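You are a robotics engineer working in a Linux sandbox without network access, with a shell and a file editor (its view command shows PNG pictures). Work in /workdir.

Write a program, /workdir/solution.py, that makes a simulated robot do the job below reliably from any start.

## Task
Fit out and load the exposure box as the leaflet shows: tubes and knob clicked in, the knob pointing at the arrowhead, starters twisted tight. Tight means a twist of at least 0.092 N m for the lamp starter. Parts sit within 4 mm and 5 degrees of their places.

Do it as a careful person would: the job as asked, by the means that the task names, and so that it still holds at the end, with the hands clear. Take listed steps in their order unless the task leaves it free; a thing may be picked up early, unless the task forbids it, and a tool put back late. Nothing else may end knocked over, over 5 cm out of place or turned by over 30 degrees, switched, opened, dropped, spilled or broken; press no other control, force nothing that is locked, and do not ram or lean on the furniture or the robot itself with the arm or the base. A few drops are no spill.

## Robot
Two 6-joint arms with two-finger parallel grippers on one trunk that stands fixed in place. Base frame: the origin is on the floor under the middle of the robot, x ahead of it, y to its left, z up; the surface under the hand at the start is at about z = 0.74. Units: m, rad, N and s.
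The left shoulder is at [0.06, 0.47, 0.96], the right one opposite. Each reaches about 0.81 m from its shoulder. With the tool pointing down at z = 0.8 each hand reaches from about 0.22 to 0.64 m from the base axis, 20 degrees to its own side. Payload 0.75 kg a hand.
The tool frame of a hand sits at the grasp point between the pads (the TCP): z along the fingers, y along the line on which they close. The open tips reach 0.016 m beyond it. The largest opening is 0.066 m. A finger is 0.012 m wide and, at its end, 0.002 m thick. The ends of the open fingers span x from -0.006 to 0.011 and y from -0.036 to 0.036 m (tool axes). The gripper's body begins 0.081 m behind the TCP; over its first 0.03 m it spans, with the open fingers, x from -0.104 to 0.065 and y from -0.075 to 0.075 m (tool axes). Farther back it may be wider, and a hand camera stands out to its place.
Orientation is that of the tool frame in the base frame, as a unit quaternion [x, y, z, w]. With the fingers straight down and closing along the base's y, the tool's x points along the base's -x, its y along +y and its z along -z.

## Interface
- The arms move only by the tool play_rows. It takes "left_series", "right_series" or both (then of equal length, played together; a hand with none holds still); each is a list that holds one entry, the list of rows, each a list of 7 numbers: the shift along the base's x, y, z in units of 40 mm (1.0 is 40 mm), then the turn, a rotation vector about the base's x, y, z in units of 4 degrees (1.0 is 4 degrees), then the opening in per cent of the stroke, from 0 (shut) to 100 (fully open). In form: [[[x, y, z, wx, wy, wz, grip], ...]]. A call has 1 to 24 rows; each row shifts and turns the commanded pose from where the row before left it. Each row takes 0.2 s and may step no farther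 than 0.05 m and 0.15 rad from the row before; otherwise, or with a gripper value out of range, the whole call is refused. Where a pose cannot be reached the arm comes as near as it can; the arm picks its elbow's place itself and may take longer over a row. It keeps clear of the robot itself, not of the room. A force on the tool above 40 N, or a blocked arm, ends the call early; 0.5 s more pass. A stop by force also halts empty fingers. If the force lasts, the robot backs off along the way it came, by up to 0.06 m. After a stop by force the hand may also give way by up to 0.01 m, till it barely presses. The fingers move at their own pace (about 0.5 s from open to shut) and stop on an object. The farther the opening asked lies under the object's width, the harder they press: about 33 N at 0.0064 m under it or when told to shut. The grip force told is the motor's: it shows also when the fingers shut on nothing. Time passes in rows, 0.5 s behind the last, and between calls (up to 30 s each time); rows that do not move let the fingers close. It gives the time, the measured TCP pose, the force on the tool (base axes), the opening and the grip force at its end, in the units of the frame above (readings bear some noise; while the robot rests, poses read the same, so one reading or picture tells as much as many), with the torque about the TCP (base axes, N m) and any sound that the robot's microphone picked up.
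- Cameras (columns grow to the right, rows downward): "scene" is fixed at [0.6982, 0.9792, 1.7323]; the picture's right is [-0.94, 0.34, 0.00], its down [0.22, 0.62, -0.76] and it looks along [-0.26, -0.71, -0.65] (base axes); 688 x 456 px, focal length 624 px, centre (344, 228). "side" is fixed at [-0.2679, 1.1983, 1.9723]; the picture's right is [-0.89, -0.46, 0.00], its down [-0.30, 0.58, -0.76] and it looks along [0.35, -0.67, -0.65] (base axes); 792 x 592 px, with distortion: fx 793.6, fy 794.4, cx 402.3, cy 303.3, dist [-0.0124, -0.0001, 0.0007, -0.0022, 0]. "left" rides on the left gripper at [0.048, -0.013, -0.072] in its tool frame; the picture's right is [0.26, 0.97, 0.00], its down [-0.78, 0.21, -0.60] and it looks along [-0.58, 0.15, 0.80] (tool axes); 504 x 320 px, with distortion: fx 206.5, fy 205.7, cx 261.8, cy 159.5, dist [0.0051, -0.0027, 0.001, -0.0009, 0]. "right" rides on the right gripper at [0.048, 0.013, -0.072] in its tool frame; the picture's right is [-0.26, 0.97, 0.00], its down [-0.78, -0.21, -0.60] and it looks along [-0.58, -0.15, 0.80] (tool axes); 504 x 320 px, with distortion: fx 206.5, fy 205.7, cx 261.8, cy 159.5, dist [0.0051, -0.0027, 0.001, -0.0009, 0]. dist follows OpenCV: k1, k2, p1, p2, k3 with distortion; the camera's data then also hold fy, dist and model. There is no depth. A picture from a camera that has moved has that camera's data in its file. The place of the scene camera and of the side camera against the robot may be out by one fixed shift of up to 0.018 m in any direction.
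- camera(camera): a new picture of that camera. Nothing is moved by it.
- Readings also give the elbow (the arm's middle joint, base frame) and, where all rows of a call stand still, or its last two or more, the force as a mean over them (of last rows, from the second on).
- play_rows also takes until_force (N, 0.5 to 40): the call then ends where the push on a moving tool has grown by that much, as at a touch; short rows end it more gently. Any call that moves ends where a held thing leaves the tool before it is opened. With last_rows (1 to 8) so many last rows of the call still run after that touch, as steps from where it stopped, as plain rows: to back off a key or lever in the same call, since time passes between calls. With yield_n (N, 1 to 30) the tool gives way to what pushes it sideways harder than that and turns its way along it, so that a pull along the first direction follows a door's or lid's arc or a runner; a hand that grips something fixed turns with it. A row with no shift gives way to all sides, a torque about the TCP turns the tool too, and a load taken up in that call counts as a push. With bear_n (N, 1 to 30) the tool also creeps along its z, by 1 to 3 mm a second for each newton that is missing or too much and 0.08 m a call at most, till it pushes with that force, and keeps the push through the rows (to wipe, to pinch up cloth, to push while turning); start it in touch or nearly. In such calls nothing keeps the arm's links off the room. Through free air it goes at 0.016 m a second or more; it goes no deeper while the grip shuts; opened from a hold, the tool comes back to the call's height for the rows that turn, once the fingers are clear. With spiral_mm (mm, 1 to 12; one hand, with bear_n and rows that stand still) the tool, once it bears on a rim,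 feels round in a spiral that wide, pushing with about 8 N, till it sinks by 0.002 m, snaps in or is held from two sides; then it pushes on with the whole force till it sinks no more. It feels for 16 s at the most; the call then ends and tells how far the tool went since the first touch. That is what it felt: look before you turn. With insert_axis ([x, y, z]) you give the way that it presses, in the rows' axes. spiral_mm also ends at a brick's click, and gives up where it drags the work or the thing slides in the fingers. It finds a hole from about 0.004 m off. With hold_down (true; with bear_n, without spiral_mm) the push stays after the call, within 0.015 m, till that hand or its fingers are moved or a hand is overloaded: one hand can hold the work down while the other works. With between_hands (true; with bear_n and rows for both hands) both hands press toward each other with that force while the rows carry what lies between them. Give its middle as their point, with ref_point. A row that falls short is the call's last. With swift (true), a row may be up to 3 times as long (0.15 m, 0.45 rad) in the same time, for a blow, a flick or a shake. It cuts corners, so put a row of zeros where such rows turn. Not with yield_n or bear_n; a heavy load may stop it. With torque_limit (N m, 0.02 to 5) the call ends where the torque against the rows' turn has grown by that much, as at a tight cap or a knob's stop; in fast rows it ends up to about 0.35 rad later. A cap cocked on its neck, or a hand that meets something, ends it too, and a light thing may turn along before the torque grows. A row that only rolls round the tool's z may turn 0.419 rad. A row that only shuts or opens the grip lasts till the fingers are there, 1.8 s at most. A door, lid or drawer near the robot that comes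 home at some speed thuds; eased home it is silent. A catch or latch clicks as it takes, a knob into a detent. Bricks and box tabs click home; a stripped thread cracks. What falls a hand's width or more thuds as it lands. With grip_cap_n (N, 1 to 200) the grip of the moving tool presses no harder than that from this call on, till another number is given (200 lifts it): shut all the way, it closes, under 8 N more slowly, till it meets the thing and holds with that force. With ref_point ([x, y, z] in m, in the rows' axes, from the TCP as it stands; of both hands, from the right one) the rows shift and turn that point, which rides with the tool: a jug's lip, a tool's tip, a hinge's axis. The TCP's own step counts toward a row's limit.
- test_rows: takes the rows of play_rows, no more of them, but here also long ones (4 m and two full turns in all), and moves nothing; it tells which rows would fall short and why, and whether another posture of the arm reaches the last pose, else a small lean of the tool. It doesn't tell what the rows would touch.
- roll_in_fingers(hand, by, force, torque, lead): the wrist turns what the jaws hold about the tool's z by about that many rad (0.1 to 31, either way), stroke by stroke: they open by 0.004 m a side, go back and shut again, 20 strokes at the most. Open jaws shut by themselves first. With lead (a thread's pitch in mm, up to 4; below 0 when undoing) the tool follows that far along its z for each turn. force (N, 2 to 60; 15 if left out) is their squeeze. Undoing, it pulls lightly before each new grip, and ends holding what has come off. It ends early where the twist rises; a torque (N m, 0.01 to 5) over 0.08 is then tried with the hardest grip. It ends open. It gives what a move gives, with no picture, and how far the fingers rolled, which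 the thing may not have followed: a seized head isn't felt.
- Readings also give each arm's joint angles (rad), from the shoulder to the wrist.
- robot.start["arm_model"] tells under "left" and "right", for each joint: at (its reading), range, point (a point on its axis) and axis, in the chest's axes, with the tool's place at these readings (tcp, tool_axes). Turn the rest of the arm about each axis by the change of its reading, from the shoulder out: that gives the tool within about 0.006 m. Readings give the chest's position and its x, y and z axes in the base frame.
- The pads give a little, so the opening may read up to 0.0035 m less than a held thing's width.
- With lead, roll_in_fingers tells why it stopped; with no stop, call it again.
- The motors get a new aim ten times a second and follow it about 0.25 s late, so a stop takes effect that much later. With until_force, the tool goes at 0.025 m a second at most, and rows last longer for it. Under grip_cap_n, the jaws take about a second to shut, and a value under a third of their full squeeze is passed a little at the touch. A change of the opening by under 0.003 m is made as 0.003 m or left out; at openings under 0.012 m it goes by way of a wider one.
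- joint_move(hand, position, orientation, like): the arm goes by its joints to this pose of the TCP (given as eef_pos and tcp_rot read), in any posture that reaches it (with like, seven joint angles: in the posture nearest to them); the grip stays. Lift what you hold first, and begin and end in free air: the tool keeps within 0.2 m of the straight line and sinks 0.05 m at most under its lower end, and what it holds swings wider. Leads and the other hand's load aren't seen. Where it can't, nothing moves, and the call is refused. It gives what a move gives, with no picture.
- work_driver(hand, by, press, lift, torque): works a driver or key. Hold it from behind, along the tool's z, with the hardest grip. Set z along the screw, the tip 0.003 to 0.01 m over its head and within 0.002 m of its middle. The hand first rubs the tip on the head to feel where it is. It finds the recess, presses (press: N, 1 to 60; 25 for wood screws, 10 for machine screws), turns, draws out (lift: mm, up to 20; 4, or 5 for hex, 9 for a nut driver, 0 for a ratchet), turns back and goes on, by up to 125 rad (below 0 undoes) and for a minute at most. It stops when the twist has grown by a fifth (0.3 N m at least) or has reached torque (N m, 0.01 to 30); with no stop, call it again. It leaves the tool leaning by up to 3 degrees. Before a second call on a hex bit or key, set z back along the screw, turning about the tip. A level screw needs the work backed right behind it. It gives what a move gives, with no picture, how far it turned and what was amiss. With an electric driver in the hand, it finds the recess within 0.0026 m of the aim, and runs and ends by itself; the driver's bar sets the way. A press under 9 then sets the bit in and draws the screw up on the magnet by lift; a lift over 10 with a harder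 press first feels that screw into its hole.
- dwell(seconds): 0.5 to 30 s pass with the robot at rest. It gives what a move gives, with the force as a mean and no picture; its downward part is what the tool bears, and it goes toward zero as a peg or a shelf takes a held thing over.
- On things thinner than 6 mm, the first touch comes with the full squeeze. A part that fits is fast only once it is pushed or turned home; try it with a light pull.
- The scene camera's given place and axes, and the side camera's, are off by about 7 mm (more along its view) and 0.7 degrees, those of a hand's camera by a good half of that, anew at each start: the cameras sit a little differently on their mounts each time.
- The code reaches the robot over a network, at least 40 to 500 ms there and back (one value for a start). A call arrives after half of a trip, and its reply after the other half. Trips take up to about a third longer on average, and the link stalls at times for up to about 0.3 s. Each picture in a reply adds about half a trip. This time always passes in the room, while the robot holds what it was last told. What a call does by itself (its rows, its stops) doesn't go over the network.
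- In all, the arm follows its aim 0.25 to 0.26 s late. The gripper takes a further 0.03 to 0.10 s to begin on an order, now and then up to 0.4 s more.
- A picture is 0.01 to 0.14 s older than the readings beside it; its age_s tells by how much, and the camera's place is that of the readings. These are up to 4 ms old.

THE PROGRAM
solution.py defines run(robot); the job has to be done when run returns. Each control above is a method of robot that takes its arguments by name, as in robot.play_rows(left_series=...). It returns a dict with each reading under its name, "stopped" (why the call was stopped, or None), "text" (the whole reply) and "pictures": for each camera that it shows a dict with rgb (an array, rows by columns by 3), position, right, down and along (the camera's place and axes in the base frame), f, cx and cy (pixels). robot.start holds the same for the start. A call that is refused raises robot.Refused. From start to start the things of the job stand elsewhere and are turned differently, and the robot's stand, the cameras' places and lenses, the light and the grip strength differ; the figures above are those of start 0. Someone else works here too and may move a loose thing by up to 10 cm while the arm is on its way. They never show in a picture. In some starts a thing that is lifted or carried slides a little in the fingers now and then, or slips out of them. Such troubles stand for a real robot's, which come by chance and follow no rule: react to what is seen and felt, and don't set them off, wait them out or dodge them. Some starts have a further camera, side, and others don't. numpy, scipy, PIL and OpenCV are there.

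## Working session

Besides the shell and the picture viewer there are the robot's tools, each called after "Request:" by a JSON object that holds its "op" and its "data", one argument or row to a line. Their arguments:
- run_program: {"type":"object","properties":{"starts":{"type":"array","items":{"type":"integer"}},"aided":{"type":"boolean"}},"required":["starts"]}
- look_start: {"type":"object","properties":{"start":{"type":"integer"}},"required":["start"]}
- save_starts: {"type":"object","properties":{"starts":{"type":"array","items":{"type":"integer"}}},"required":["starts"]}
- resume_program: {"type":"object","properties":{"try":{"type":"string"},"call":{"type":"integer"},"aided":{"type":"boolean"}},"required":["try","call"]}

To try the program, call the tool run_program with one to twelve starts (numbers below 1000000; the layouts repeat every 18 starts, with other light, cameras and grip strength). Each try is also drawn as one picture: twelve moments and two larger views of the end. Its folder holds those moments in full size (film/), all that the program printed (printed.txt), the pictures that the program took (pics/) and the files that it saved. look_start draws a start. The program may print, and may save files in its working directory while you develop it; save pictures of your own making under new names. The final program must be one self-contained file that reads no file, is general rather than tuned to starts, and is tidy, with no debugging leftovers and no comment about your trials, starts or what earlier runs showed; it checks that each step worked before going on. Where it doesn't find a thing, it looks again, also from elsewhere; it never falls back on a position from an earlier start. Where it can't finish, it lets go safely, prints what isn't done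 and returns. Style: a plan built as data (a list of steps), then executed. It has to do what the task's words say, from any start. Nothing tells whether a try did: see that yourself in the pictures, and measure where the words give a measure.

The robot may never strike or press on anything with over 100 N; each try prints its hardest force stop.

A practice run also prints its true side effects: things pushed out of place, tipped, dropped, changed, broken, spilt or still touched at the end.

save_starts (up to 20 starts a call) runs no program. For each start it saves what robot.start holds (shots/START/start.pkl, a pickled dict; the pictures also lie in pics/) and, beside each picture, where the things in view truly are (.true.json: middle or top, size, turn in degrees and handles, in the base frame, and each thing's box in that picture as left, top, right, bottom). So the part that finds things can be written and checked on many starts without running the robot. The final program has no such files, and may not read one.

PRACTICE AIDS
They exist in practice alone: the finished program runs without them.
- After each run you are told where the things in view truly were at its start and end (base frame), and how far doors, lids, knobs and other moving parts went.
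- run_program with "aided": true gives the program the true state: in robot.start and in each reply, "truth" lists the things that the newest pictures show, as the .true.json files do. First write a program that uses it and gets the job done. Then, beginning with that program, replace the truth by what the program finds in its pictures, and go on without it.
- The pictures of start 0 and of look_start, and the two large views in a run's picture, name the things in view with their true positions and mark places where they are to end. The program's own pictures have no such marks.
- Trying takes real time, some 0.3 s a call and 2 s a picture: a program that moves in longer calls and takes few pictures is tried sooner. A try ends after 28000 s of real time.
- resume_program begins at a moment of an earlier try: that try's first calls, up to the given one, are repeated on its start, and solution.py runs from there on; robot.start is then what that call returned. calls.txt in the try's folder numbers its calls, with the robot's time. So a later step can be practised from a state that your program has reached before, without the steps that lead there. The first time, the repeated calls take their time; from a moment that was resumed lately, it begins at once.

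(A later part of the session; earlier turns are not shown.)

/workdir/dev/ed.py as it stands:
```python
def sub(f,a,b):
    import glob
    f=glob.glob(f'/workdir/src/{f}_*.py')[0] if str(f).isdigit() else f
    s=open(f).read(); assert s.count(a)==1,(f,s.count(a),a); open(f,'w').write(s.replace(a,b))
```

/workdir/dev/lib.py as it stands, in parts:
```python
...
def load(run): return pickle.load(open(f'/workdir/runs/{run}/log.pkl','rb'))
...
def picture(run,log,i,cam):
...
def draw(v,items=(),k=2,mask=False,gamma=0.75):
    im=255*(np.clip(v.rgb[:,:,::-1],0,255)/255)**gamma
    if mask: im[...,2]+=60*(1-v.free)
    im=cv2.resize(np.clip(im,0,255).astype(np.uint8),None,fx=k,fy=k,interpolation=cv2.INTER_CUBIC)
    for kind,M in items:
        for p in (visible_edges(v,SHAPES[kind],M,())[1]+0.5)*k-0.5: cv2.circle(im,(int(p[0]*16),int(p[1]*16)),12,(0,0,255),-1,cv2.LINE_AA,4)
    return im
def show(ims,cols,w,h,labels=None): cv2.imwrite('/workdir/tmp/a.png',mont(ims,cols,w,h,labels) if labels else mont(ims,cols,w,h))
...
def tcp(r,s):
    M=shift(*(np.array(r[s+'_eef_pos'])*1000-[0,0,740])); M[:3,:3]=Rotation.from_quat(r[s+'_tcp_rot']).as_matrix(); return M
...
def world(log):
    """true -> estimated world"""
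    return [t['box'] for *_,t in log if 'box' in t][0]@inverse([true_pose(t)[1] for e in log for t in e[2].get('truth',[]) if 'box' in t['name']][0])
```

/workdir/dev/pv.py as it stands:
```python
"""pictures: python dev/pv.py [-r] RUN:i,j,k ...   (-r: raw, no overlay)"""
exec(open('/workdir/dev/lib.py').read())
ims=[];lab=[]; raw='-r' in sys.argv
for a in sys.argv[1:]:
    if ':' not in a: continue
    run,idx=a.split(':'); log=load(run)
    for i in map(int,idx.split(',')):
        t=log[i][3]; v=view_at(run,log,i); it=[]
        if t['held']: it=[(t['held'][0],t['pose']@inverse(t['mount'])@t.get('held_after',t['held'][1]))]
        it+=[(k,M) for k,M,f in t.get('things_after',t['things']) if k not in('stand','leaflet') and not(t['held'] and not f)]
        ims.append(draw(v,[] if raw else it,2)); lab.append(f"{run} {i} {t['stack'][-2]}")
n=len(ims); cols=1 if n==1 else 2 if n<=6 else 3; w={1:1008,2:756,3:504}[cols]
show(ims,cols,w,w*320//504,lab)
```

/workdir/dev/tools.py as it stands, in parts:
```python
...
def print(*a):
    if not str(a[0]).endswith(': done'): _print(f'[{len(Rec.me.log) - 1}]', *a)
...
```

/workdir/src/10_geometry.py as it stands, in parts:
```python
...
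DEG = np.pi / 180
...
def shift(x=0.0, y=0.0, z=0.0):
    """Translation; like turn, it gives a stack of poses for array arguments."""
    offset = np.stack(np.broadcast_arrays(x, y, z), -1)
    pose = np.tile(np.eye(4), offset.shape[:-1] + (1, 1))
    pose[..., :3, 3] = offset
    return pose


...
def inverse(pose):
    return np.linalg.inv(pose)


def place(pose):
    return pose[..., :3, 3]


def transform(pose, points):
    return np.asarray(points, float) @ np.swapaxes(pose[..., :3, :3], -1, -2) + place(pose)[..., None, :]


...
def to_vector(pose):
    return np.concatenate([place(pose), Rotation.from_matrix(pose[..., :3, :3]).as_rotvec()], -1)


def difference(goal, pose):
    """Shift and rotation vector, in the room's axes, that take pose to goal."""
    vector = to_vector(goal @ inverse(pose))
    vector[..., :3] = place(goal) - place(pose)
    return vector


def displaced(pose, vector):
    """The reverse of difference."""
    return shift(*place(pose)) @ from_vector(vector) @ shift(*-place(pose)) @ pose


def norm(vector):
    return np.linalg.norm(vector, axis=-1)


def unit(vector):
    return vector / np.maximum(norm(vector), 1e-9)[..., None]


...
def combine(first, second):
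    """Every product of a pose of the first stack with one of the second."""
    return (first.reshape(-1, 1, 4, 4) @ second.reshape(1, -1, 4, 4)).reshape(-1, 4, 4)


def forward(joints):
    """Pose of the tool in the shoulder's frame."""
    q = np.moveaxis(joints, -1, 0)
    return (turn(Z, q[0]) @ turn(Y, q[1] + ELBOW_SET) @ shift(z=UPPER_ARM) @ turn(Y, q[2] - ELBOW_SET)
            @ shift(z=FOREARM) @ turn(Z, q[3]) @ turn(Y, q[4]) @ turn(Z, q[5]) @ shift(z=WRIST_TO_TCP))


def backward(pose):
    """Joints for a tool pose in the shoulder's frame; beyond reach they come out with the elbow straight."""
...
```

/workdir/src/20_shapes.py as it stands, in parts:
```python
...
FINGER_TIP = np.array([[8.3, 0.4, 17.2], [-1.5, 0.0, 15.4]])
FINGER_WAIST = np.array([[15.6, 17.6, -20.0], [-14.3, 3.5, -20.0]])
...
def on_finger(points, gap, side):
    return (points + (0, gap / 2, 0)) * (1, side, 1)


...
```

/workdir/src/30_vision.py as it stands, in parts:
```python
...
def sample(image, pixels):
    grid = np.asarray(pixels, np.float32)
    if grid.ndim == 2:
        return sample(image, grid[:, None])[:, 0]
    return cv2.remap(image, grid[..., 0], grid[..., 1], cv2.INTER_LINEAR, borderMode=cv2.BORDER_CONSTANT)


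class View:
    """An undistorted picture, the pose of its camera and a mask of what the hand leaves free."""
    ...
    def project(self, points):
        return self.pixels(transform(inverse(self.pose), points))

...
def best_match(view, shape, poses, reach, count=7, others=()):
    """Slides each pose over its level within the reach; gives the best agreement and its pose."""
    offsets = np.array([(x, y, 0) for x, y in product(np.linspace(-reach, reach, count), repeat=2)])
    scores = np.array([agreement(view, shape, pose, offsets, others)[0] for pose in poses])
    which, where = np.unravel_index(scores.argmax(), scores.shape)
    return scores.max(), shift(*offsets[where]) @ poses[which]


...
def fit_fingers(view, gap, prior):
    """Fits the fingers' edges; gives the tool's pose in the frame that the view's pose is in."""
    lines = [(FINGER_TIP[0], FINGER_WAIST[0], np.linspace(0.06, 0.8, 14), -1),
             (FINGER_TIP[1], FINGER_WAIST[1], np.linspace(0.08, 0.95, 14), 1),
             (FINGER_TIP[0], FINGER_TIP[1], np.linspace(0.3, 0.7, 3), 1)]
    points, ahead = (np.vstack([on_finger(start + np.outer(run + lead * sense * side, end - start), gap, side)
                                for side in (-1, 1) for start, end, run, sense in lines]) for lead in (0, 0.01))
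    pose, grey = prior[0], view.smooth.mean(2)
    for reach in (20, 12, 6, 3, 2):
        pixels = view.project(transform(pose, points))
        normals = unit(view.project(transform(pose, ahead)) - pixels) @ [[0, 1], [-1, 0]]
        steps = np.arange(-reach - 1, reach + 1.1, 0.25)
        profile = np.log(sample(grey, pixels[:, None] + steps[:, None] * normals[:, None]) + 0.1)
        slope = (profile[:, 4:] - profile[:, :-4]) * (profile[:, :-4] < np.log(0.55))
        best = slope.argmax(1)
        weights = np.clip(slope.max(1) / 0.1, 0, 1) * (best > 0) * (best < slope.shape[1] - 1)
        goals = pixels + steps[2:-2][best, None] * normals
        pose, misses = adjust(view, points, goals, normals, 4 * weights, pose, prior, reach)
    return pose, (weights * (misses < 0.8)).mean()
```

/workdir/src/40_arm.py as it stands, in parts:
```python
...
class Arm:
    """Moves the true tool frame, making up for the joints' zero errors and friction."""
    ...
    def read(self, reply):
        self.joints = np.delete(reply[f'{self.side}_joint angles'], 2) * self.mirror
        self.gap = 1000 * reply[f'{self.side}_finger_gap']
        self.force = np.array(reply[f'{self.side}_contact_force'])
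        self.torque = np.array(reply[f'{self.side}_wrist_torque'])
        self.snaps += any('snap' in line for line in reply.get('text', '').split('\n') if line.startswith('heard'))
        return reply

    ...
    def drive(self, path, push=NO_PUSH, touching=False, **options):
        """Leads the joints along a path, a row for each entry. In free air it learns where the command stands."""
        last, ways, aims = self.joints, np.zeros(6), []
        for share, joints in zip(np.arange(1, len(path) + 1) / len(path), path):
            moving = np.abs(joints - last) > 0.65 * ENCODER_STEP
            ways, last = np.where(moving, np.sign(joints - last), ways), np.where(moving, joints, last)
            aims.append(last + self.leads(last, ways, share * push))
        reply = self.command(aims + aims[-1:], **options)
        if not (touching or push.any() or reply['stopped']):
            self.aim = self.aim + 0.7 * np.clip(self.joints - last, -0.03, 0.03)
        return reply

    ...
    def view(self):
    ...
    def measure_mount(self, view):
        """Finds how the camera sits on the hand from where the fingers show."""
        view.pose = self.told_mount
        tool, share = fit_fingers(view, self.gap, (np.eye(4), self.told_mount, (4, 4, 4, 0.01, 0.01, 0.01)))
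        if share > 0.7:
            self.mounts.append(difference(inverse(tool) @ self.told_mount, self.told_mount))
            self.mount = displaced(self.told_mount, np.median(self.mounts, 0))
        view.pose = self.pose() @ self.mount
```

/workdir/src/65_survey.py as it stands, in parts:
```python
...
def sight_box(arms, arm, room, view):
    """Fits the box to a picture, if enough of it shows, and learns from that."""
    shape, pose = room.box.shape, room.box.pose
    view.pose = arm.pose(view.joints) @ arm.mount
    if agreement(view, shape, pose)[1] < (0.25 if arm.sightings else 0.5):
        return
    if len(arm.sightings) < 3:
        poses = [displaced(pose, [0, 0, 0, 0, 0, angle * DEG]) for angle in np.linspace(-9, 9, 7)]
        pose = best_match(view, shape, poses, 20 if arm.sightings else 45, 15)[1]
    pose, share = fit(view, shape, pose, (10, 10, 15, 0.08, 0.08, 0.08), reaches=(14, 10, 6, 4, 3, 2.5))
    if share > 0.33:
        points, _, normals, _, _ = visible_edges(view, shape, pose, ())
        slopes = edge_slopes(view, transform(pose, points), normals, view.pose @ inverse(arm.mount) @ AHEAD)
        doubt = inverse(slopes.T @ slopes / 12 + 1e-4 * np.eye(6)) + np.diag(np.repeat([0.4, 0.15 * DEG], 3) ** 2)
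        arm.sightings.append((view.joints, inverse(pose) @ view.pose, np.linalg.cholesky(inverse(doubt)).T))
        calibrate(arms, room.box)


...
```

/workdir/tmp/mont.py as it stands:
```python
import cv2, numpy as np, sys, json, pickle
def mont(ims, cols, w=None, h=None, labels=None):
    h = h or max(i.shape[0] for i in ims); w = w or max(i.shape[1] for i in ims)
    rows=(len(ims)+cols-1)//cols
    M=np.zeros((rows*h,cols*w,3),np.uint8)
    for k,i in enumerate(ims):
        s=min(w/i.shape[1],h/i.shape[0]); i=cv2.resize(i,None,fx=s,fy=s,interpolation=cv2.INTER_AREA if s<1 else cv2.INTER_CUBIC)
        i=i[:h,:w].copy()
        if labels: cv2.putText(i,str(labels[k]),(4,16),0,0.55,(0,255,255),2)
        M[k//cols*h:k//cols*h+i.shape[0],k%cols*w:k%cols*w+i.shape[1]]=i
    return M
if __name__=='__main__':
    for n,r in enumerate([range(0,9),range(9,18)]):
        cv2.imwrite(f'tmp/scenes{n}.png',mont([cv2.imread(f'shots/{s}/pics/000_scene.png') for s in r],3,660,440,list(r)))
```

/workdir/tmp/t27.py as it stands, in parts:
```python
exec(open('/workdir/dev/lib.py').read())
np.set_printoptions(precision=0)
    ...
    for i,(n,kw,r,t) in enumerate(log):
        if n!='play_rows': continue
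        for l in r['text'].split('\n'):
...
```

```bash
cd /workdir; cat > tmp/t28.py <<'E'
exec(open('/workdir/dev/lib.py').read())
np.set_printoptions(precision=0)
run=sys.argv[1]; log=load(run)
cmd={s:None for s in('left','right')}
for i,(n,kw,r,t) in enumerate(log[:int(sys.argv[3])+1]):
    if n=='start':
        cmd={s:tcp(r,s) for s in cmd}; A={s:Arm(type('R',(),dict(start=r)),s) for s in cmd}; continue
    if n!='play_rows': continue
    s=[k for k in kw if 'series' in k][0][:-7]; P=[]
    if i<int(sys.argv[2]): cmd[s]=None
    if cmd[s] is None: cmd[s]=tcp(r,s); continue
    for row in kw[s+'_series'][0]: cmd[s]=displaced(cmd[s],np.array(row[:6])*np.repeat([40,4*DEG],3)); P.append(cmd[s])
    Q=backward(inverse(A[s].told_base)@np.array(P)); m=tcp(r,s); d=difference(m,cmd[s])
    print(i,s[0],len(P),'meas-cmd',d[:3],d[3:]*1000,'r %.0f'%norm(place(m)[:2]-place(A[s].told_base)[:2]),'cmd j3 min %.2f end %.2f'%(Q[:,2].min(),Q[-1,2]),'aims j3 min %.2f'%(t['aims'][:,2].min() if 'aims' in t else 0),'lead z %.0f'%(forward(t['aim'])-forward(t['joints']))[2,3] if 'aim' in t else '','dt %.1f'%(r['time_s']-log[i-1][2]['time_s']-.2*len(P)) if 'time_s' in log[i-1][2] else '')
E
python tmp/t28.py 018_start29 0 40; python tmp/t28.py 018_start20 116 142; sed -n 1,3p runs/018_start20/calls.txt | cut -c1-300
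```

```text
1 l 14 meas-cmd [1. 1. 1.] [-21.  14.  -2.] r 262 cmd j3 min 1.32 end 1.95 aims j3 min 1.32 lead z -0 dt 0.6
2 r 12 meas-cmd [3. 1. 2.] [17.  9.  3.] r 264 cmd j3 min 1.45 end 1.95 aims j3 min 1.45 lead z -3 dt 0.7
3 r 24 meas-cmd [ 0. -1. -0.] [-19.  28. -16.] r 499 cmd j3 min 1.06 end 1.06 aims j3 min 0.00  dt 0.6
4 r 7 meas-cmd [-0. -2. -1.] [-28.  23. -18.] r 541 cmd j3 min 0.88 end 0.88 aims j3 min 0.78 lead z 10 dt 0.6
6 r 24 meas-cmd [  3.   5. -13.] [-11.  25.   2.] r 482 cmd j3 min 0.91 end 1.09 aims j3 min 0.00  
7 r 3 meas-cmd [  3.   3. -12.] [-9. 34.  2.] r 478 cmd j3 min 1.10 end 1.10 aims j3 min 0.82 lead z 25 dt 0.6
9 r 7 meas-cmd [  3.   0. -14.] [-8. 29. -0.] r 523 cmd j3 min 1.13 end 1.27 aims j3 min 1.09 lead z 28 
11 r 8 meas-cmd [-1. -5. -3.] [-5. 10. -1.] r 597 cmd j3 min 1.01 end 1.01 aims j3 min 1.01 lead z 18 
13 r 10 meas-cmd [-1. -1.  4.] [11. 19.  0.] r 597 cmd j3 min 1.02 end 1.09 aims j3 min 1.02 lead z 11 
15 r 10 meas-cmd [-0. -6. -5.] [-12.  13.   9.] r 686 cmd j3 min 0.68 end 0.68 aims j3 min 0.68 lead z 21 
17 r 13 meas-cmd [ -4.  -3. -25.] [-30.  17.  -4.] r 607 cmd j3 min 0.71 end 0.82 aims j3 min 0.72 lead z 42 
19 r 10 meas-cmd [ 0. -6. -4.] [-27.  -4.  -9.] r 695 cmd j3 min 0.74 end 0.74 aims j3 min 0.74 lead z 19 
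21 r 24 meas-cmd [ -3.  -4. -29.] [-29.  57.   4.] r 658 cmd j3 min 0.76 end 0.89 aims j3 min 0.00  
22 r 19 meas-cmd [ -2.  -6. -29.] [-67.  42.  -9.] r 631 cmd j3 min 0.88 end 0.88 aims j3 min 0.75 lead z 46 dt 0.6
24 r 17 meas-cmd [-2. -5. -5.] [-23.  30.  17.] r 699 cmd j3 min 0.78 end 0.78 aims j3 min 0.65 lead z 25 
26 r 8 meas-cmd [-5. -1. -7.] [-9. 31. 10.] r 619 cmd j3 min 0.64 end 0.64 aims j3 min 0.44 lead z 36 
28 r 16 meas-cmd [ -1.   3. -19.] [-4. 29. 11.] r 548 cmd j3 min 0.75 end 1.05 aims j3 min 0.62 lead z 54 
30 r 10 meas-cmd [-3.  1. -1.] [16. 13.  2.] r 529 cmd j3 min 0.81 end 0.81 aims j3 min 0.65 lead z 42 
32 r 7 meas-cmd [  0.  -1. -10.] [11. 30. -4.] r 406 cmd j3 min 0.96 end 1.42 aims j3 min 0.86 lead z 55 
34 r 16 meas-cmd [ 1. -0. -6.] [-20.  16.  -3.] r 409 cmd j3 min 1.47 end 1.74 aims j3 min 1.41 lead z 35 
36 r 16 meas-cmd [2. 1. 1.] [16.  9. -7.] r 242 cmd j3 min 1.80 end 2.13 aims j3 min 1.73 lead z 26 
38 r 14 meas-cmd [-3. -3.  2.] [-11. -10.   3.] r 316 cmd j3 min 1.92 end 1.92 aims j3 min 1.87 lead z 17 
40 r 14 meas-cmd [-2. -4.  2.] [ 5.  4. -9.] r 455 cmd j3 min 1.24 end 1.24 aims j3 min 1.20 lead z 13 
116 l 6 meas-cmd [ -2.   1. -18.] [19. 21.  3.] r 600 cmd j3 min 0.90 end 0.90 aims j3 min 0.85 lead z 45 dt 0.9
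118 l 18 meas-cmd [ 9. -5. 12.] [29.  5. -2.] r 260 cmd j3 min 0.94 end 2.03 aims j3 min 0.90 lead z 12 
119 r 16 meas-cmd [-7. -3. -3.] [-23.  15. -10.] r 574 cmd j3 min 0.74 end 0.74 aims j3 min 0.75 lead z 12 dt 0.8
121 r 24 meas-cmd [ -9.  -3. -24.] [-11.  54. -16.] r 587 cmd j3 min 0.77 end 0.98 aims j3 min 0.00  
122 r 4 meas-cmd [ -9.  -4. -24.] [-12.  56.  -7.] r 587 cmd j3 min 0.99 end 1.00 aims j3 min 0.78 lead z 37 dt 0.8
124 r 24 meas-cmd [-7. -1. -3.] [-18.   1.   2.] r 587 cmd j3 min 0.62 end 0.62 aims j3 min 0.00  
125 r 5 meas-cmd [-7. -0. -4.] [-21.   8.  -1.] r 586 cmd j3 min 0.59 end 0.59 aims j3 min 0.54 lead z 20 dt 0.8
127 r 24 meas-cmd [-10.  -2. -23.] [-5. 51. -9.] r 584 cmd j3 min 0.68 end 1.00 aims j3 min 0.00  
128 r 5 meas-cmd [-10.  -2. -23.] [-8. 53. -5.] r 584 cmd j3 min 1.02 end 1.05 aims j3 min 0.65 lead z 46 dt 0.8
130 r 24 meas-cmd [-6. -2. -3.] [-17.   3.  -1.] r 585 cmd j3 min 0.67 end 0.67 aims j3 min 0.00  
131 r 5 meas-cmd [-7. -2. -3.] [-24.   9. -10.] r 583 cmd j3 min 0.64 end 0.64 aims j3 min 0.54 lead z 31 dt 0.8
133 r 24 meas-cmd [-10.  -2. -23.] [-9. 50. -7.] r 581 cmd j3 min 0.74 end 1.04 aims j3 min 0.00  
134 r 5 meas-cmd [-10.  -3. -23.] [-9. 54. -4.] r 580 cmd j3 min 1.06 end 1.08 aims j3 min 0.68 lead z 57 dt 0.8
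136 r 24 meas-cmd [-7. -2. -3.] [-17.  -0.  -0.] r 581 cmd j3 min 0.74 end 0.74 aims j3 min 0.00  
137 r 6 meas-cmd [-7. -1. -2.] [-25.   9.  -2.] r 579 cmd j3 min 0.69 end 0.69 aims j3 min 0.56 lead z 40 dt 0.8
139 r 3 meas-cmd [-7. -1. -3.] [-19.  11.  -4.] r 583 cmd j3 min 0.58 end 0.58 aims j3 min 0.49 lead z 46 
140 r 4 meas-cmd [-7. -3. -3.] [-24.  15.  -6.] r 582 cmd j3 min 0.56 end 0.56 aims j3 min 0.49 lead z 45 dt 0.8
141 r 4 meas-cmd [ -9.  -5. -12.] [-33.  21. -11.] r 580 cmd j3 min 0.55 end 0.55 aims j3 min 0.49 lead z 46 dt 0.8
142 r 4 meas-cmd [-7. -3. -7.] [-25.  14.  -9.] r 583 cmd j3 min 0.54 end 0.54 aims j3 min 0.49 lead z 35 dt 0.8
1 3.5 s play_rows
2 6.8 s play_rows
3 12.3 s play_rows
```

```bash
cd /workdir; python dev/pv.py 018_start20:76,120,138,153 018_start29:89,103; python - <<'E'
exec(open('/workdir/dev/lib.py').read())
for run,idx in(('018_start20',(76,83,120,123,126,138,153,162)),('018_start29',(89,103))):
    log=load(run); W=world(log); print(run,to_vector(W))
    for i in idx:
        t=log[i][3]; T=[W@M for k,M in map(true_pose,log[i][2]['truth']) if k=='tube']
        print(i,'est',[np.round(place(M)) for k,M,f in t['things_after'] if k=='tube' and not f],'true',[np.round(place(M)) for M in T],[(x['tilt'],x['yaw']) for x in log[i][2]['truth'] if 'tube' in x['name']])
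E
```

```text
018_start20 [-3.92  4.99  0.    0.    0.    0.01]
76 est [array([ 584., -227.,   12.]), array([ 555., -236.,   14.]), array([ 590., -228.,   10.]), array([ 623., -211.,   10.])] true [array([ 549., -243.,   13.]), array([ 583., -229.,   13.]), array([ 616., -215.,   13.])] [(8, -68.0), (4, -68.0), (4, -68.0), (0, -68.0)]Traceback (most recent call last):
  File "<stdin>", line 6, in <module>
KeyError: 'things_after'
```

View /workdir/tmp/a.png

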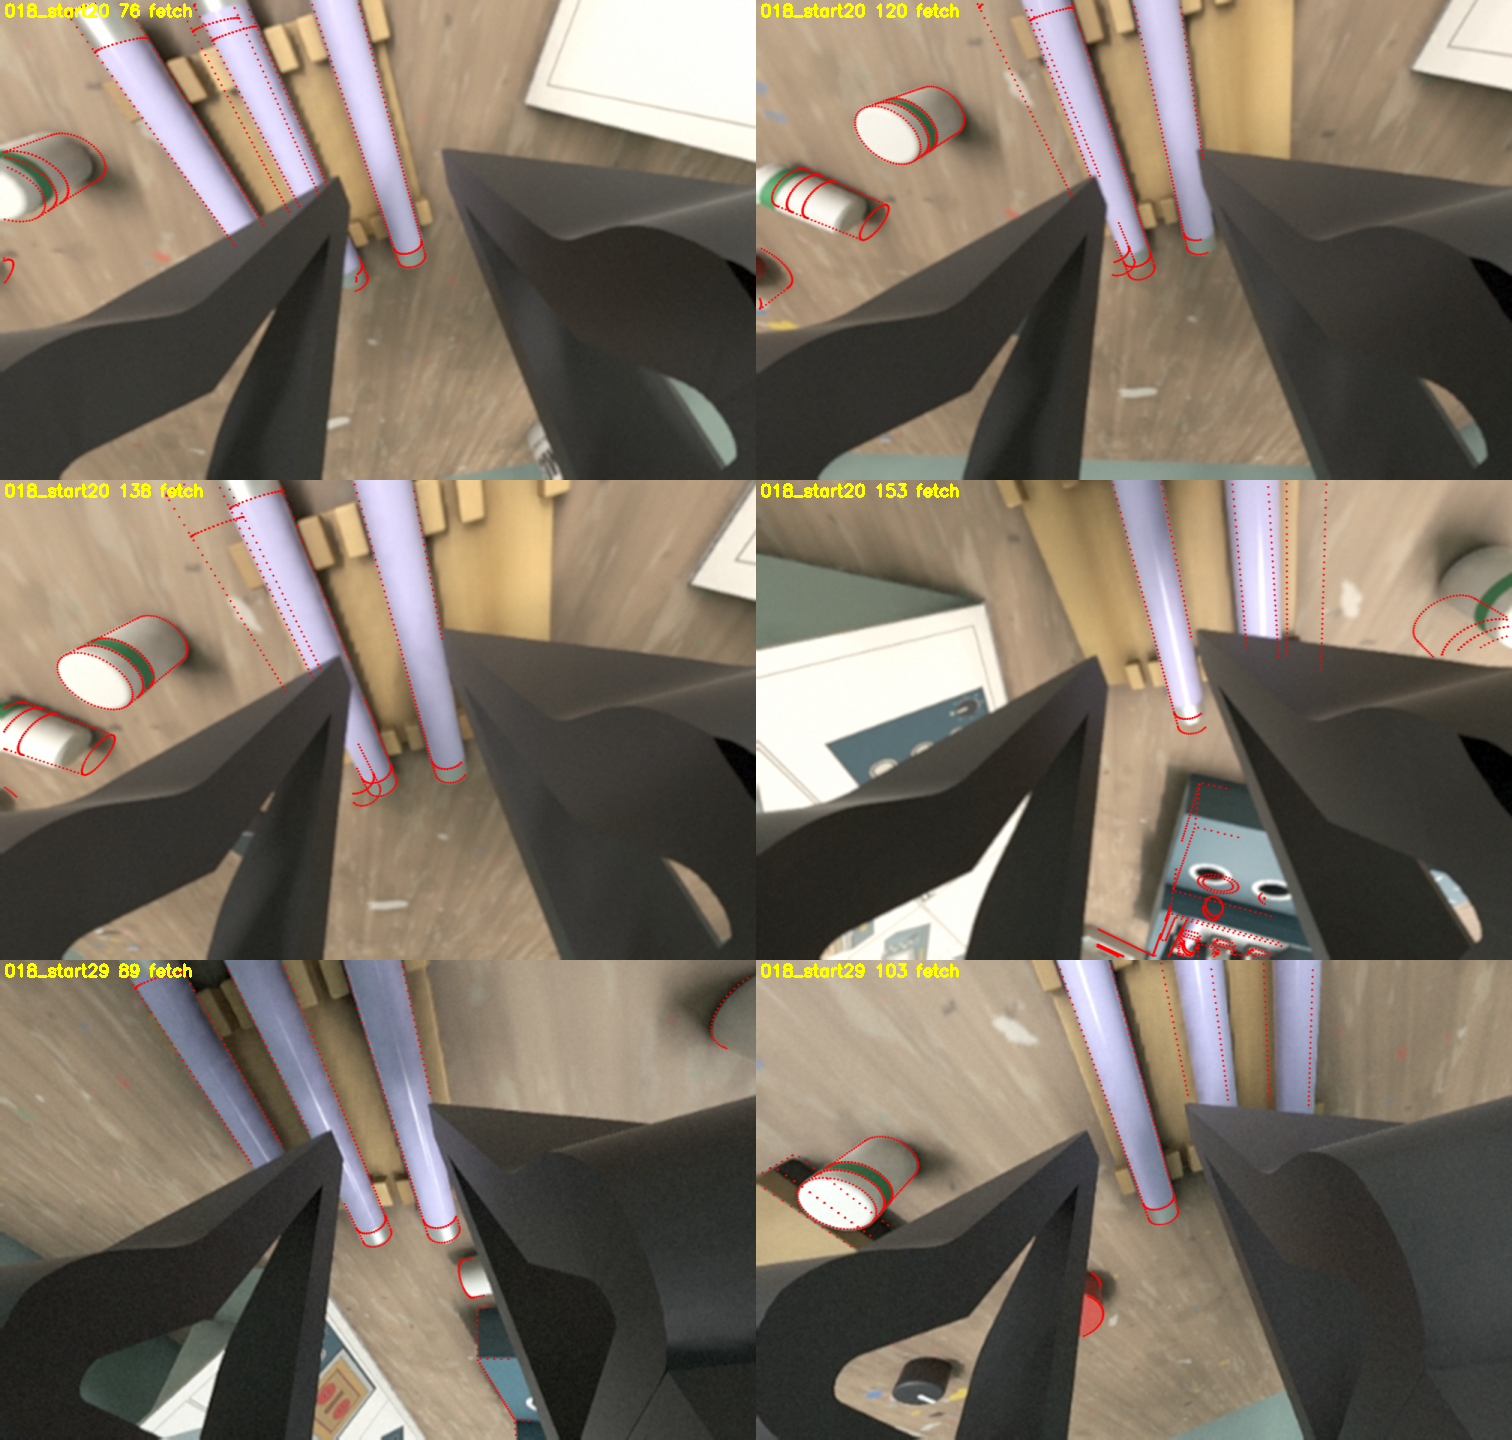

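```bash
cd /workdir; cat > tmp/t29.py <<'E'
# calibration quality: hover estimates against truth
exec(open('/workdir/dev/lib.py').read())
np.set_printoptions(precision=1)
for run in sys.argv[1:]:
    log=load(run); W=world(log); ck=sorted(_g.glob(f'/workdir/runs/{run}/ck_*tube1.pkl'))[0]; _,As,R=pickle.load(open(ck,'rb'))
    print(run,'W',to_vector(W)[:3])
    for a in As:
        E=[]
        for i,e in enumerate(log):
            t=e[3]
            if e[0]=='camera' and t['side']==a['side'] and t['stack'][-2]=='fetch' and 'things_after' in t:
                k=t['step'].split()[0]; tool=place(t['pose']@inverse(t['mount'])); c=[M for kk,M,f in t['things_after'] if kk==k and not f]; T=[W@M for kk,M in map(true_pose,e[2]['truth']) if kk==k]
                if c and T:
                    M=min(c,key=lambda M:norm(place(M)-tool)); d=min((place(M)-place(x) for x in T),key=norm); E.append(k[:2]+'(%.0f,%.0f,%.0f)'%tuple(d))
        print('  ',a['side'][0],'n',len(a['sightings']),'mounts',len(a['mounts']),'sd',np.std(a['mounts'],0)*[1,1,1,57,57,57] if a['mounts'] else '','zero',a['zero']/DEG,'base',difference(a['base'],a['told_base'])*[1,1,1,57,57,57],'\n      ',*E[:16])
E
python tmp/t29.py 018_start{18,20,24,29,30,34}
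```

```text
018_start18 W [-17.9  -1.9   0. ]
   l n 1 mounts 1 sd [0. 0. 0. 0. 0. 0.] zero [ 1.2  0.3 -0.2 -5.4  2.5 -5.9] base [ 3.2 -1.6  5.7 -0.   0.1  0.1] 
      
   r n 11 mounts 7 sd [0.2 0.1 0.1 0.1 0.1 0.1] zero [ 0.9 -0.1  0.4 -0.2  1.8 -3.5] base [-3.2  1.6  2.4 -0.1 -0.1  0.1] 
       tu(-0,0,-0) tu(-0,1,-1) tu(-1,1,-1) st(0,-0,-0) st(0,2,-1) st(-3,4,-0) st(-0,-1,-1) st(-0,0,-1) st(-2,1,0) st(1,-1,3) st(-0,-0,-1) st(0,-1,-1) kn(-1,-0,0) kn(-1,-0,0)
018_start20 W [-3.9  5.   0. ]
   l n 6 mounts 6 sd [0.1 0.2 0.2 0.1 0.1 0.1] zero [ 0.3  0.  -0.5 -0.4  2.7 -4.1] base [ 1.1  6.8 -1.8 -0.1 -0.   0. ] 
       tu(-0,-2,-1) tu(-0,-1,-2)
   r n 9 mounts 0 sd  zero [ 0.4  2.6 -2.2  2.3 -2.5  3.3] base [-1.1 -6.8  7.  -0.5 -0.1  0. ] 
       tu(6,4,-3) tu(4,-3,-4) tu(6,-8,-4) tu(9,4,-3) tu(1,10,-3) tu(8,5,-2) tu(-0,13,-2) tu(8,5,-3) tu(0,9,-1) tu(7,5,-2) tu(5,-1,-2) tu(8,2,-1) tu(6,7,-2)
018_start24 W [0.  0.6 0. ]
   l n 9 mounts 7 sd [0.1 0.2 0.2 0.1 0.1 0.1] zero [ 0.2  0.3 -0.2 -1.1 -0.1 -4.2] base [-0.4  1.9  1.5 -0.1 -0.1  0. ] 
       tu(0,-3,-2) tu(0,-3,-3) tu(0,-1,-2) tu(0,-2,-3) tu(1,-2,-3) st(1,-1,-0) st(0,-3,-1) st(-1,0,-0) st(1,-1,-1) gl(1,0,0) sc(0,0,-0) pa(-1,-0,-0) we(-0,1,1) we(-1,0,0)
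   r n 11 mounts 7 sd [0.2 0.2 0.4 0.1 0.1 0.1] zero [-0.5 -0.5  0.4  1.6 -0.2 -1.3] base [ 0.4 -1.9  1.5  0.1  0.2 -0. ] 
       tu(0,3,-2) tu(0,2,-2) tu(1,-1,-1) st(-0,0,-0) st(0,2,-0) st(-0,0,-0) st(0,-4,-0) kn(1,0,-0) pa(-0,-2,-1) we(1,-1,0)
018_start29 W [1.7 0.2 0. ]
   l n 10 mounts 7 sd [0.2 0.3 0.3 0.1 0.2 0.2] zero [-0.1 -0.4  0.6  0.6 -1.1 -0.3] base [-1.2  0.7  1.1  0.1 -0.1 -0. ] 
       tu(0,-1,-2) tu(1,-1,-1) tu(0,-2,-2) st(-0,1,-0) st(1,1,-1) st(0,1,-1) gl(3,-0,-1) gl(-7,-3,5) gl(1,0,1) gl(2,-0,1) gl(-10,-4,9) gl(-13,-6,11) gl(-14,-5,12) gl(2,1,-0) gl(1,-0,2)
   r n 11 mounts 7 sd [0.1 0.3 0.2 0.1 0.1 0.1] zero [-0.7 -0.4  0.3  2.5 -0.5  1. ] base [ 1.2 -0.7  1.4 -0.1  0.1 -0.1] 
       tu(-1,-0,-1) tu(0,-1,-1) tu(0,-0,-1) tu(0,0,-1) st(-1,-1,1) st(-0,-1,-1) st(-0,0,-1) st(-1,-1,-1) st(0,-1,-1) kn(-1,0,0)
018_start30 W [ 7.8 -2.8  0. ]
   l n 12 mounts 7 sd [0.2 0.2 0.2 0.  0.1 0.1] zero [ 1.  -0.6  0.2 -4.6 -2.5 -0.5] base [ 1.   2.7  0.  -0.2  0.3  0.1] 
       tu(0,-2,-3) tu(-0,-2,-3) tu(1,-3,-4) tu(0,-3,-3) st(1,1,-1) st(1,-0,-2) gl(1,1,-1) sc(-0,1,-1) pa(-1,1,-1) we(-1,0,-0) we(-0,0,0)
   r n 10 mounts 7 sd [0.2 0.2 0.2 0.2 0.1 0.1] zero [-0.3  0.   0.1  0.6 -2.   2.7] base [-1.  -2.7  2.6 -0.2 -0.1 -0. ] 
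       tu(0,1,-1) tu(-1,0,-1) tu(1,-0,-1) st(0,-0,0) st(0,-1,-1) st(0,-2,-1) st(-1,1,1) st(-1,-1,-0) st(-1,-1,-0) kn(-0,-0,-0) pa(-1,-1,0) we(-1,-1,1) we(-0,-1,1)
018_start34 W [ 4.  -1.4  0. ]
   l n 11 mounts 7 sd [0.2 0.2 0.5 0.1 0.2 0.1] zero [-0.5 -0.5  0.4 -0.1 -3.4 -2.3] base [-2.3 -0.2  2.1  0.1  0.2 -0. ] 
       tu(1,-3,-4) tu(2,-4,-5) tu(3,-3,-6) tu(1,-2,-4) tu(-1,0,-0) tu(-0,0,0) gl(0,1,1) sc(0,0,-1) pa(-0,-0,-0) we(-0,1,0)
   r n 10 mounts 7 sd [0.1 0.1 0.2 0.1 0.1 0.1] zero [-1.1 -0.1  0.3  1.   1.3 -5.1] base [ 2.3  0.2  0.6  0.2 -0.1 -0.1] 
       tu(-1,3,-3) tu(-2,2,-3) tu(-1,-1,-2) st(-2,2,-0) st(-1,0,-1) st(-1,1,-1) st(-3,2,1) st(-1,-0,-0) st(-1,-0,-1) st(-1,1,-1) st(-1,1,-2) st(-3,2,1) st(-2,-0,-0) st(-1,-0,-1) st(-2,0,-2) st(-1,-0,-2)
```

```bash
cd /workdir; cat > tmp/t30.py <<'E'
# finger fits
exec(open('/workdir/dev/lib.py').read())
np.set_printoptions(precision=1)
ims=[];lab=[]
for a in sys.argv[1:]:
    run,side=a.split(':'); log=load(run); arm=Arm(type('R',(),dict(start=log[0][2])),side); o=[]; D=[]
    for i in [i for i,e in enumerate(log) if e[0]=='camera' and e[3]['side']==side][:12]:
        v=View(picture(run,log,i,side),arm.told_mount); gap=log[i][3]['gap']
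        tool,share=fit_fingers(v,gap,(np.eye(4),arm.told_mount,(4,4,4,.01,.01,.01))); o.append(share); D.append(difference(inverse(tool)@arm.told_mount,arm.told_mount)*[1,1,1,57,57,57])
        if len(o) in(1,5):
            im=draw(v,[],2)
            for M,c in((np.eye(4),(255,100,0)),(tool,(0,0,255))):
                for s in(-1,1):
                    P=2*v.project(transform(M,on_finger(np.vstack([FINGER_WAIST[0],FINGER_TIP,FINGER_WAIST[1]]),gap,s)))+.5; cv2.polylines(im,[(16*P).astype(np.int32)],False,c,1,cv2.LINE_AA,4)
            ims.append(im); lab.append(f'{a} {i} {share:.2f}')
    print(a,(100*np.array(o)).astype(int),np.median(D,0),np.std(D,0))
show(ims[:4],2,756,480,lab[:4])
E
python tmp/t30.py 018_start20:right 018_start18:left 018_start{18,24,29,30,34}:right 018_start{20,24,29,30,34}:left
```

```text
018_start20:right [64 51 61 52 64 41 52 26 50 30 62 67] [-6.1  1.2  2.7 -0.   0.1  0.3] [1.4 1.8 2.6 0.1 0.2 0.3]
018_start18:left [29 27 28 26 21 28 31 26 70 31 58 55] [-2.9  1.9 -0.6  0.  -0.1 -0. ] [2.4 1.3 2.1 0.1 0.  0.4]
018_start18:right [80 93 95 86 65 69 85 68 81 68 76 98] [-0.4  2.1  0.3 -0.5  0.1  0.1] [0.2 0.3 0.2 0.1 0.1 0.1]
018_start24:right [91 93 98 92 86 84 84 71 81 86 85 99] [ 0.2 -1.7  1.7  0.1  0.1 -0. ] [0.2 0.3 0.3 0.1 0.1 0.1]
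018_start29:right [98 91 33 56 90 73 78 20 66 87 85 97] [-9.3 -0.6  6.3 -0.1 -0.2  0.2] [1.7 1.1 2.3 0.1 0.1 0.2]
018_start30:right [88 82 88 88 88 79 77 53 69 85 80 99] [-3.6 -3.9  2.1  0.2 -0.2 -0. ] [0.6 0.9 2.3 0.2 0.1 0.2]
018_start34:right [ 98  91  98  83  84  79  87  73  89  86  78 100] [-3.6 -1.2 -1.3 -0.1 -0.1 -0.2] [0.1 0.1 0.1 0.1 0.1 0.1]
018_start20:left [29 28 35 52 40 61 30 32 83 98 76 98] [-5.6 -0.1 -1.1 -0.2  0.  -0. ] [2.  1.7 3.1 0.1 0.1 0.2]
018_start24:left [ 90  96  73  96  63  96  72  95  98  98  92 100] [ 0.6  3.3  1.4  0.1  0.1 -0.5] [0.1 0.2 0.2 0.1 0.1 0.1]
018_start29:left [88 85 71 96 53 88 70 91 98 93 89 98] [-2.8 -2.   5.1  0.1 -0.3 -0.2] [1.  0.6 2.9 0.2 0.2 0.3]
018_start30:left [91 88 72 98 57 95 67 95 93 96 93 98] [ 0.7 -1.4 -1.2 -0.2 -0.1 -0.3] [0.3 0.3 0.4 0.1 0.1 0.2]
018_start34:left [83 82 80 91 55 81 59 80 83 78 89 94] [-0.2 -0.4  2.7 -0.   0.1 -0.2] [0.5 0.4 1.2 0.1 0.2 0.2]
```

View /workdir/tmp/a.png

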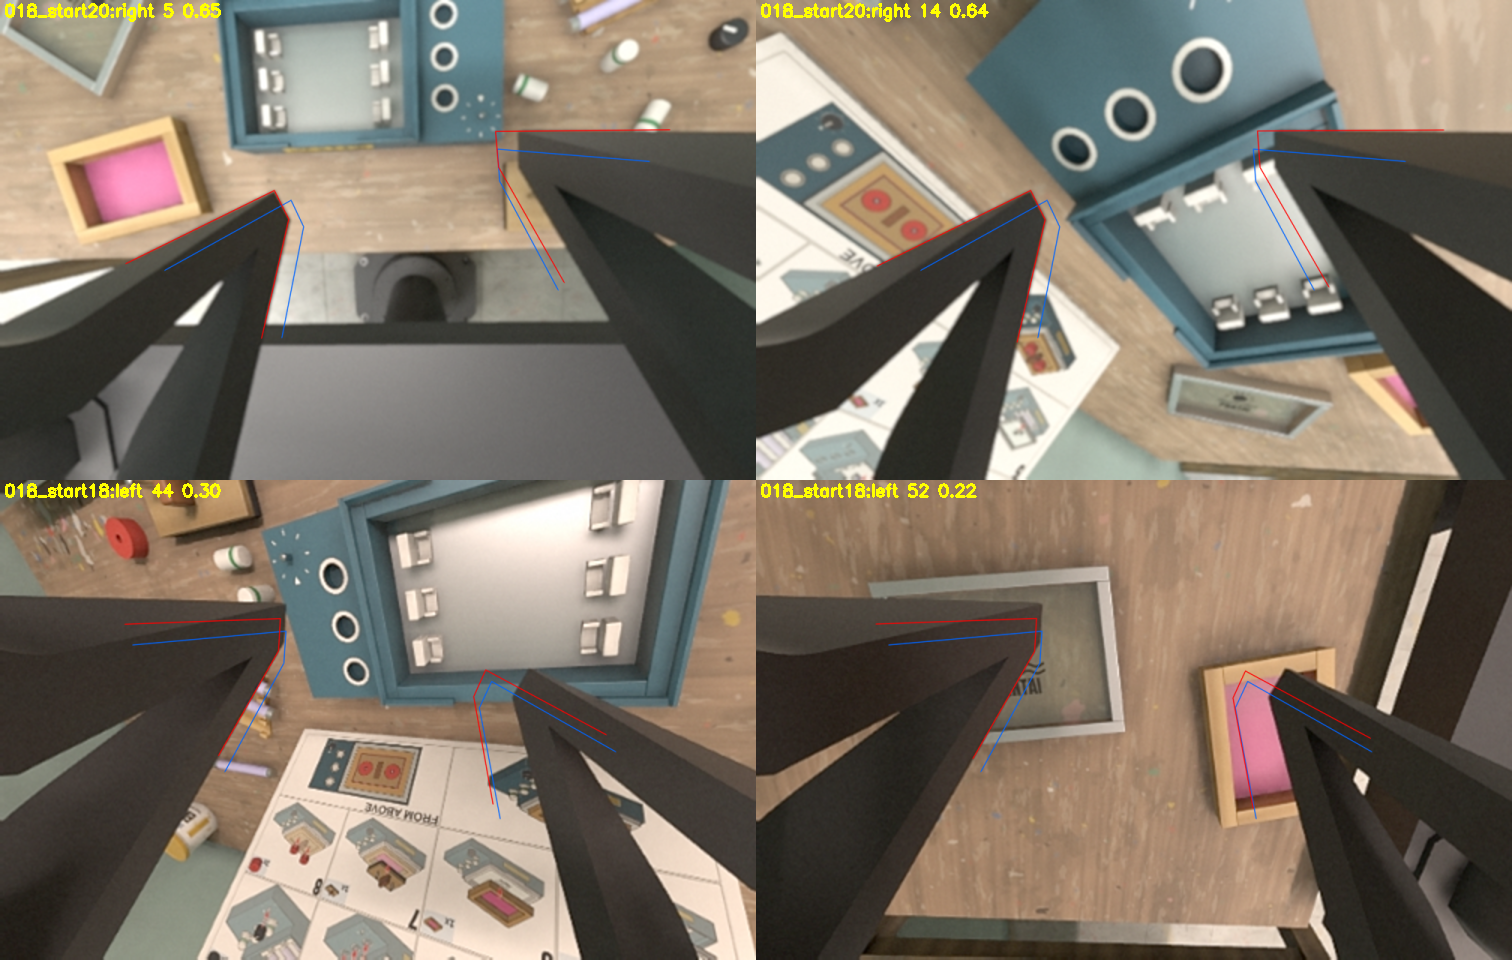

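```bash
cd /workdir; python - <<'E'
exec(open('dev/ed.py').read())
sub(30,"""    pose, grey = prior[0], view.smooth.mean(2)
    for reach in (20, 12, 6, 3, 2):
        pixels = view.project(transform(pose, points))
        normals = unit(view.project(transform(pose, ahead)) - pixels) @ [[0, 1], [-1, 0]]
        steps = np.arange(-reach - 1, reach + 1.1, 0.25)
        profile = np.log(sample(grey, pixels[:, None] + steps[:, None] * normals[:, None]) + 0.1)
""","""    light = np.log(view.smooth.mean(2) + 0.1)

    def outline(pose):
        pixels = view.project(transform(pose, points))
        return pixels, unit(view.project(transform(pose, ahead)) - pixels) @ [[0, 1], [-1, 0]]

    poses = combine(shift(*np.meshgrid(*[np.linspace(-18, 18, 25)] * 3)), prior[0])
    pixels, normals = outline(poses)
    inside, outside = (sample(light, pixels + side * normals) for side in (-3, 3))
    pose = poses[(np.clip(outside - inside, -0.2, 0.4) * (inside < np.log(0.6))).mean(1).argmax()]
    for reach in (6, 4, 3, 2):
        pixels, normals = outline(pose)
        steps = np.arange(-reach - 1, reach + 1.1, 0.25)
        profile = sample(light, pixels[:, None] + steps[:, None] * normals[:, None])
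""")
sub(30,"(profile[:, :-4] < np.log(0.55))","(profile[:, :-4] < np.log(0.6))")
sub(40,"(4, 4, 4, 0.01, 0.01, 0.01)","(6, 6, 6, 0.01, 0.01, 0.01)")
sub(40,"""            self.aim = self.aim + 0.7 * np.clip(self.joints - last, -0.03, 0.03)
""","""            miss = difference(forward(self.joints), forward(last))
            self.aim = self.aim + (self.joints - last) * 0.7 / max(1, norm(miss[:3]) / 15, norm(miss[3:]) / 0.05)
""")
sub(65,"""np.linspace(-9, 9, 7)]
        pose = best_match(view, shape, poses, 20 if arm.sightings else 45, 15)[1]""","""np.linspace(-15, 15, 11)]
        pose = best_match(view, shape, poses, 25 if arm.sightings else 60, 21)[1]""")
sub('tmp/t30.py',"(4,4,4,","(6,6,6,")
E
python tmp/t30.py 018_start20:right 018_start18:left 018_start{18,24,29,30,34}:right 018_start{20,24,29,30,34}:left 017_start{0,3,8}:{left,right}
```

```text
018_start20:right [ 98  89  90  87  93  81  76  73  80  78  87 100] [-8.7 -2.8 11.6  0.1 -0.1 -0.4] [0.2 0.3 0.2 0.1 0.2 0.1]
018_start18:left [ 88 100  95  95  81 100  65  94  71  88  66  88] [-12.2  -2.6  11.3  -0.1  -0.   -0.2] [2.7 2.2 7.9 0.1 0.1 0.3]
018_start18:right [ 83  92  95  86  76  72  82  69  83  69  74 100] [-0.5  2.   0.4 -0.4  0.   0.1] [0.7 1.4 2.7 0.2 0.2 0.4]
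018_start24:right [91 91 99 92 84 84 86 71 81 86 87 98] [ 0.2 -1.7  1.6  0.1  0.1 -0.1] [0.7 1.2 2.3 0.1 0.1 0.4]
018_start29:right [95 91 66 82 91 73 79 74 66 88 85 97] [-9.3 -0.6  6.3 -0.1 -0.2  0.3] [0.6 0.6 2.3 0.1 0.1 0.2]
018_start30:right [88 82 80 88 88 74 75 77 71 85 80 99] [-3.6 -3.8  2.2  0.2 -0.3  0. ] [1.7 1.5 4.9 0.1 0.2 0.5]
018_start34:right [ 99  93 100  83  84  79  87  74  89  87  80 100] [-3.6 -1.3 -1.4 -0.1 -0.1 -0.2] [0.1 0.1 0.1 0.1 0.1 0.1]
018_start20:left [80 89 72 94 78 84 60 89 88 98 93 95] [-8.7  2.7  2.1 -0.2  0.1 -0.1] [0.1 0.3 0.2 0.2 0.1 0.1]
018_start24:left [ 90  98  76  98  63  97  73  97  98  95  93 100] [ 0.6  3.4  1.3  0.1  0.1 -0.4] [0.1 0.2 0.1 0.1 0.1 0.1]
018_start29:left [88 93 69 95 54 88 74 93 98 95 94 98] [-2.9 -2.1  5.2 -0.  -0.2 -0.3] [1.1 0.7 3.  0.1 0.2 0.3]
018_start30:left [ 90  90  76 100  85  95  69  93  93  98  93  99] [ 0.7 -1.4 -1.3 -0.2 -0.1 -0.3] [1.9 0.3 5.2 0.1 0.1 0.2]
018_start34:left [86 84 79 90 54 84 57 86 84 78 89 89] [-0.2 -0.5  2.6  0.1  0.1 -0.2] [0.6 0.4 1.7 0.1 0.1 0.2]
017_start0:left [84 88 73 92 70 82 60 93 98 93 93 89] [-8.1 -0.1  3.8 -0.  -0.3 -0.4] [0.2 0.2 0.3 0.1 0.2 0.1]
017_start0:right [ 87  91 100  84  75  67  80  65  79  74  73  96] [-0.6  2.9 -1.2  0.2 -0.  -0.1] [0.5 1.  1.9 0.1 0.1 0.3]
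017_start3:left [ 92  95  85 100  70  97  62  96  98 100  99  98] [-0.9  0.6  4.5  0.4  0.3 -0.4] [0.1 0.1 0.2 0.1 0.1 0. ]
017_start3:right [ 93  90 100  85  96  75  87  63  85  82  75 100] [-1.4  2.4  3.6 -0.1  0.3  0.1] [0.6 1.2 2.  0.1 0.1 0.3]
017_start8:left [ 90  96  83  93  71  94  69 100  98  98 100  93] [-5.9 -1.4  4.6  0.3  0.2 -0.3] [0.1 0.2 0.3 0.1 0.1 0.1]
017_start8:right [ 96  88  98  95  73  67  81  66  88  78  81 100] [ 0.9  3.3 -4.2 -0.1 -0.1 -0.2] [1.5 1.5 4.2 0.1 0.1 0.5]
```

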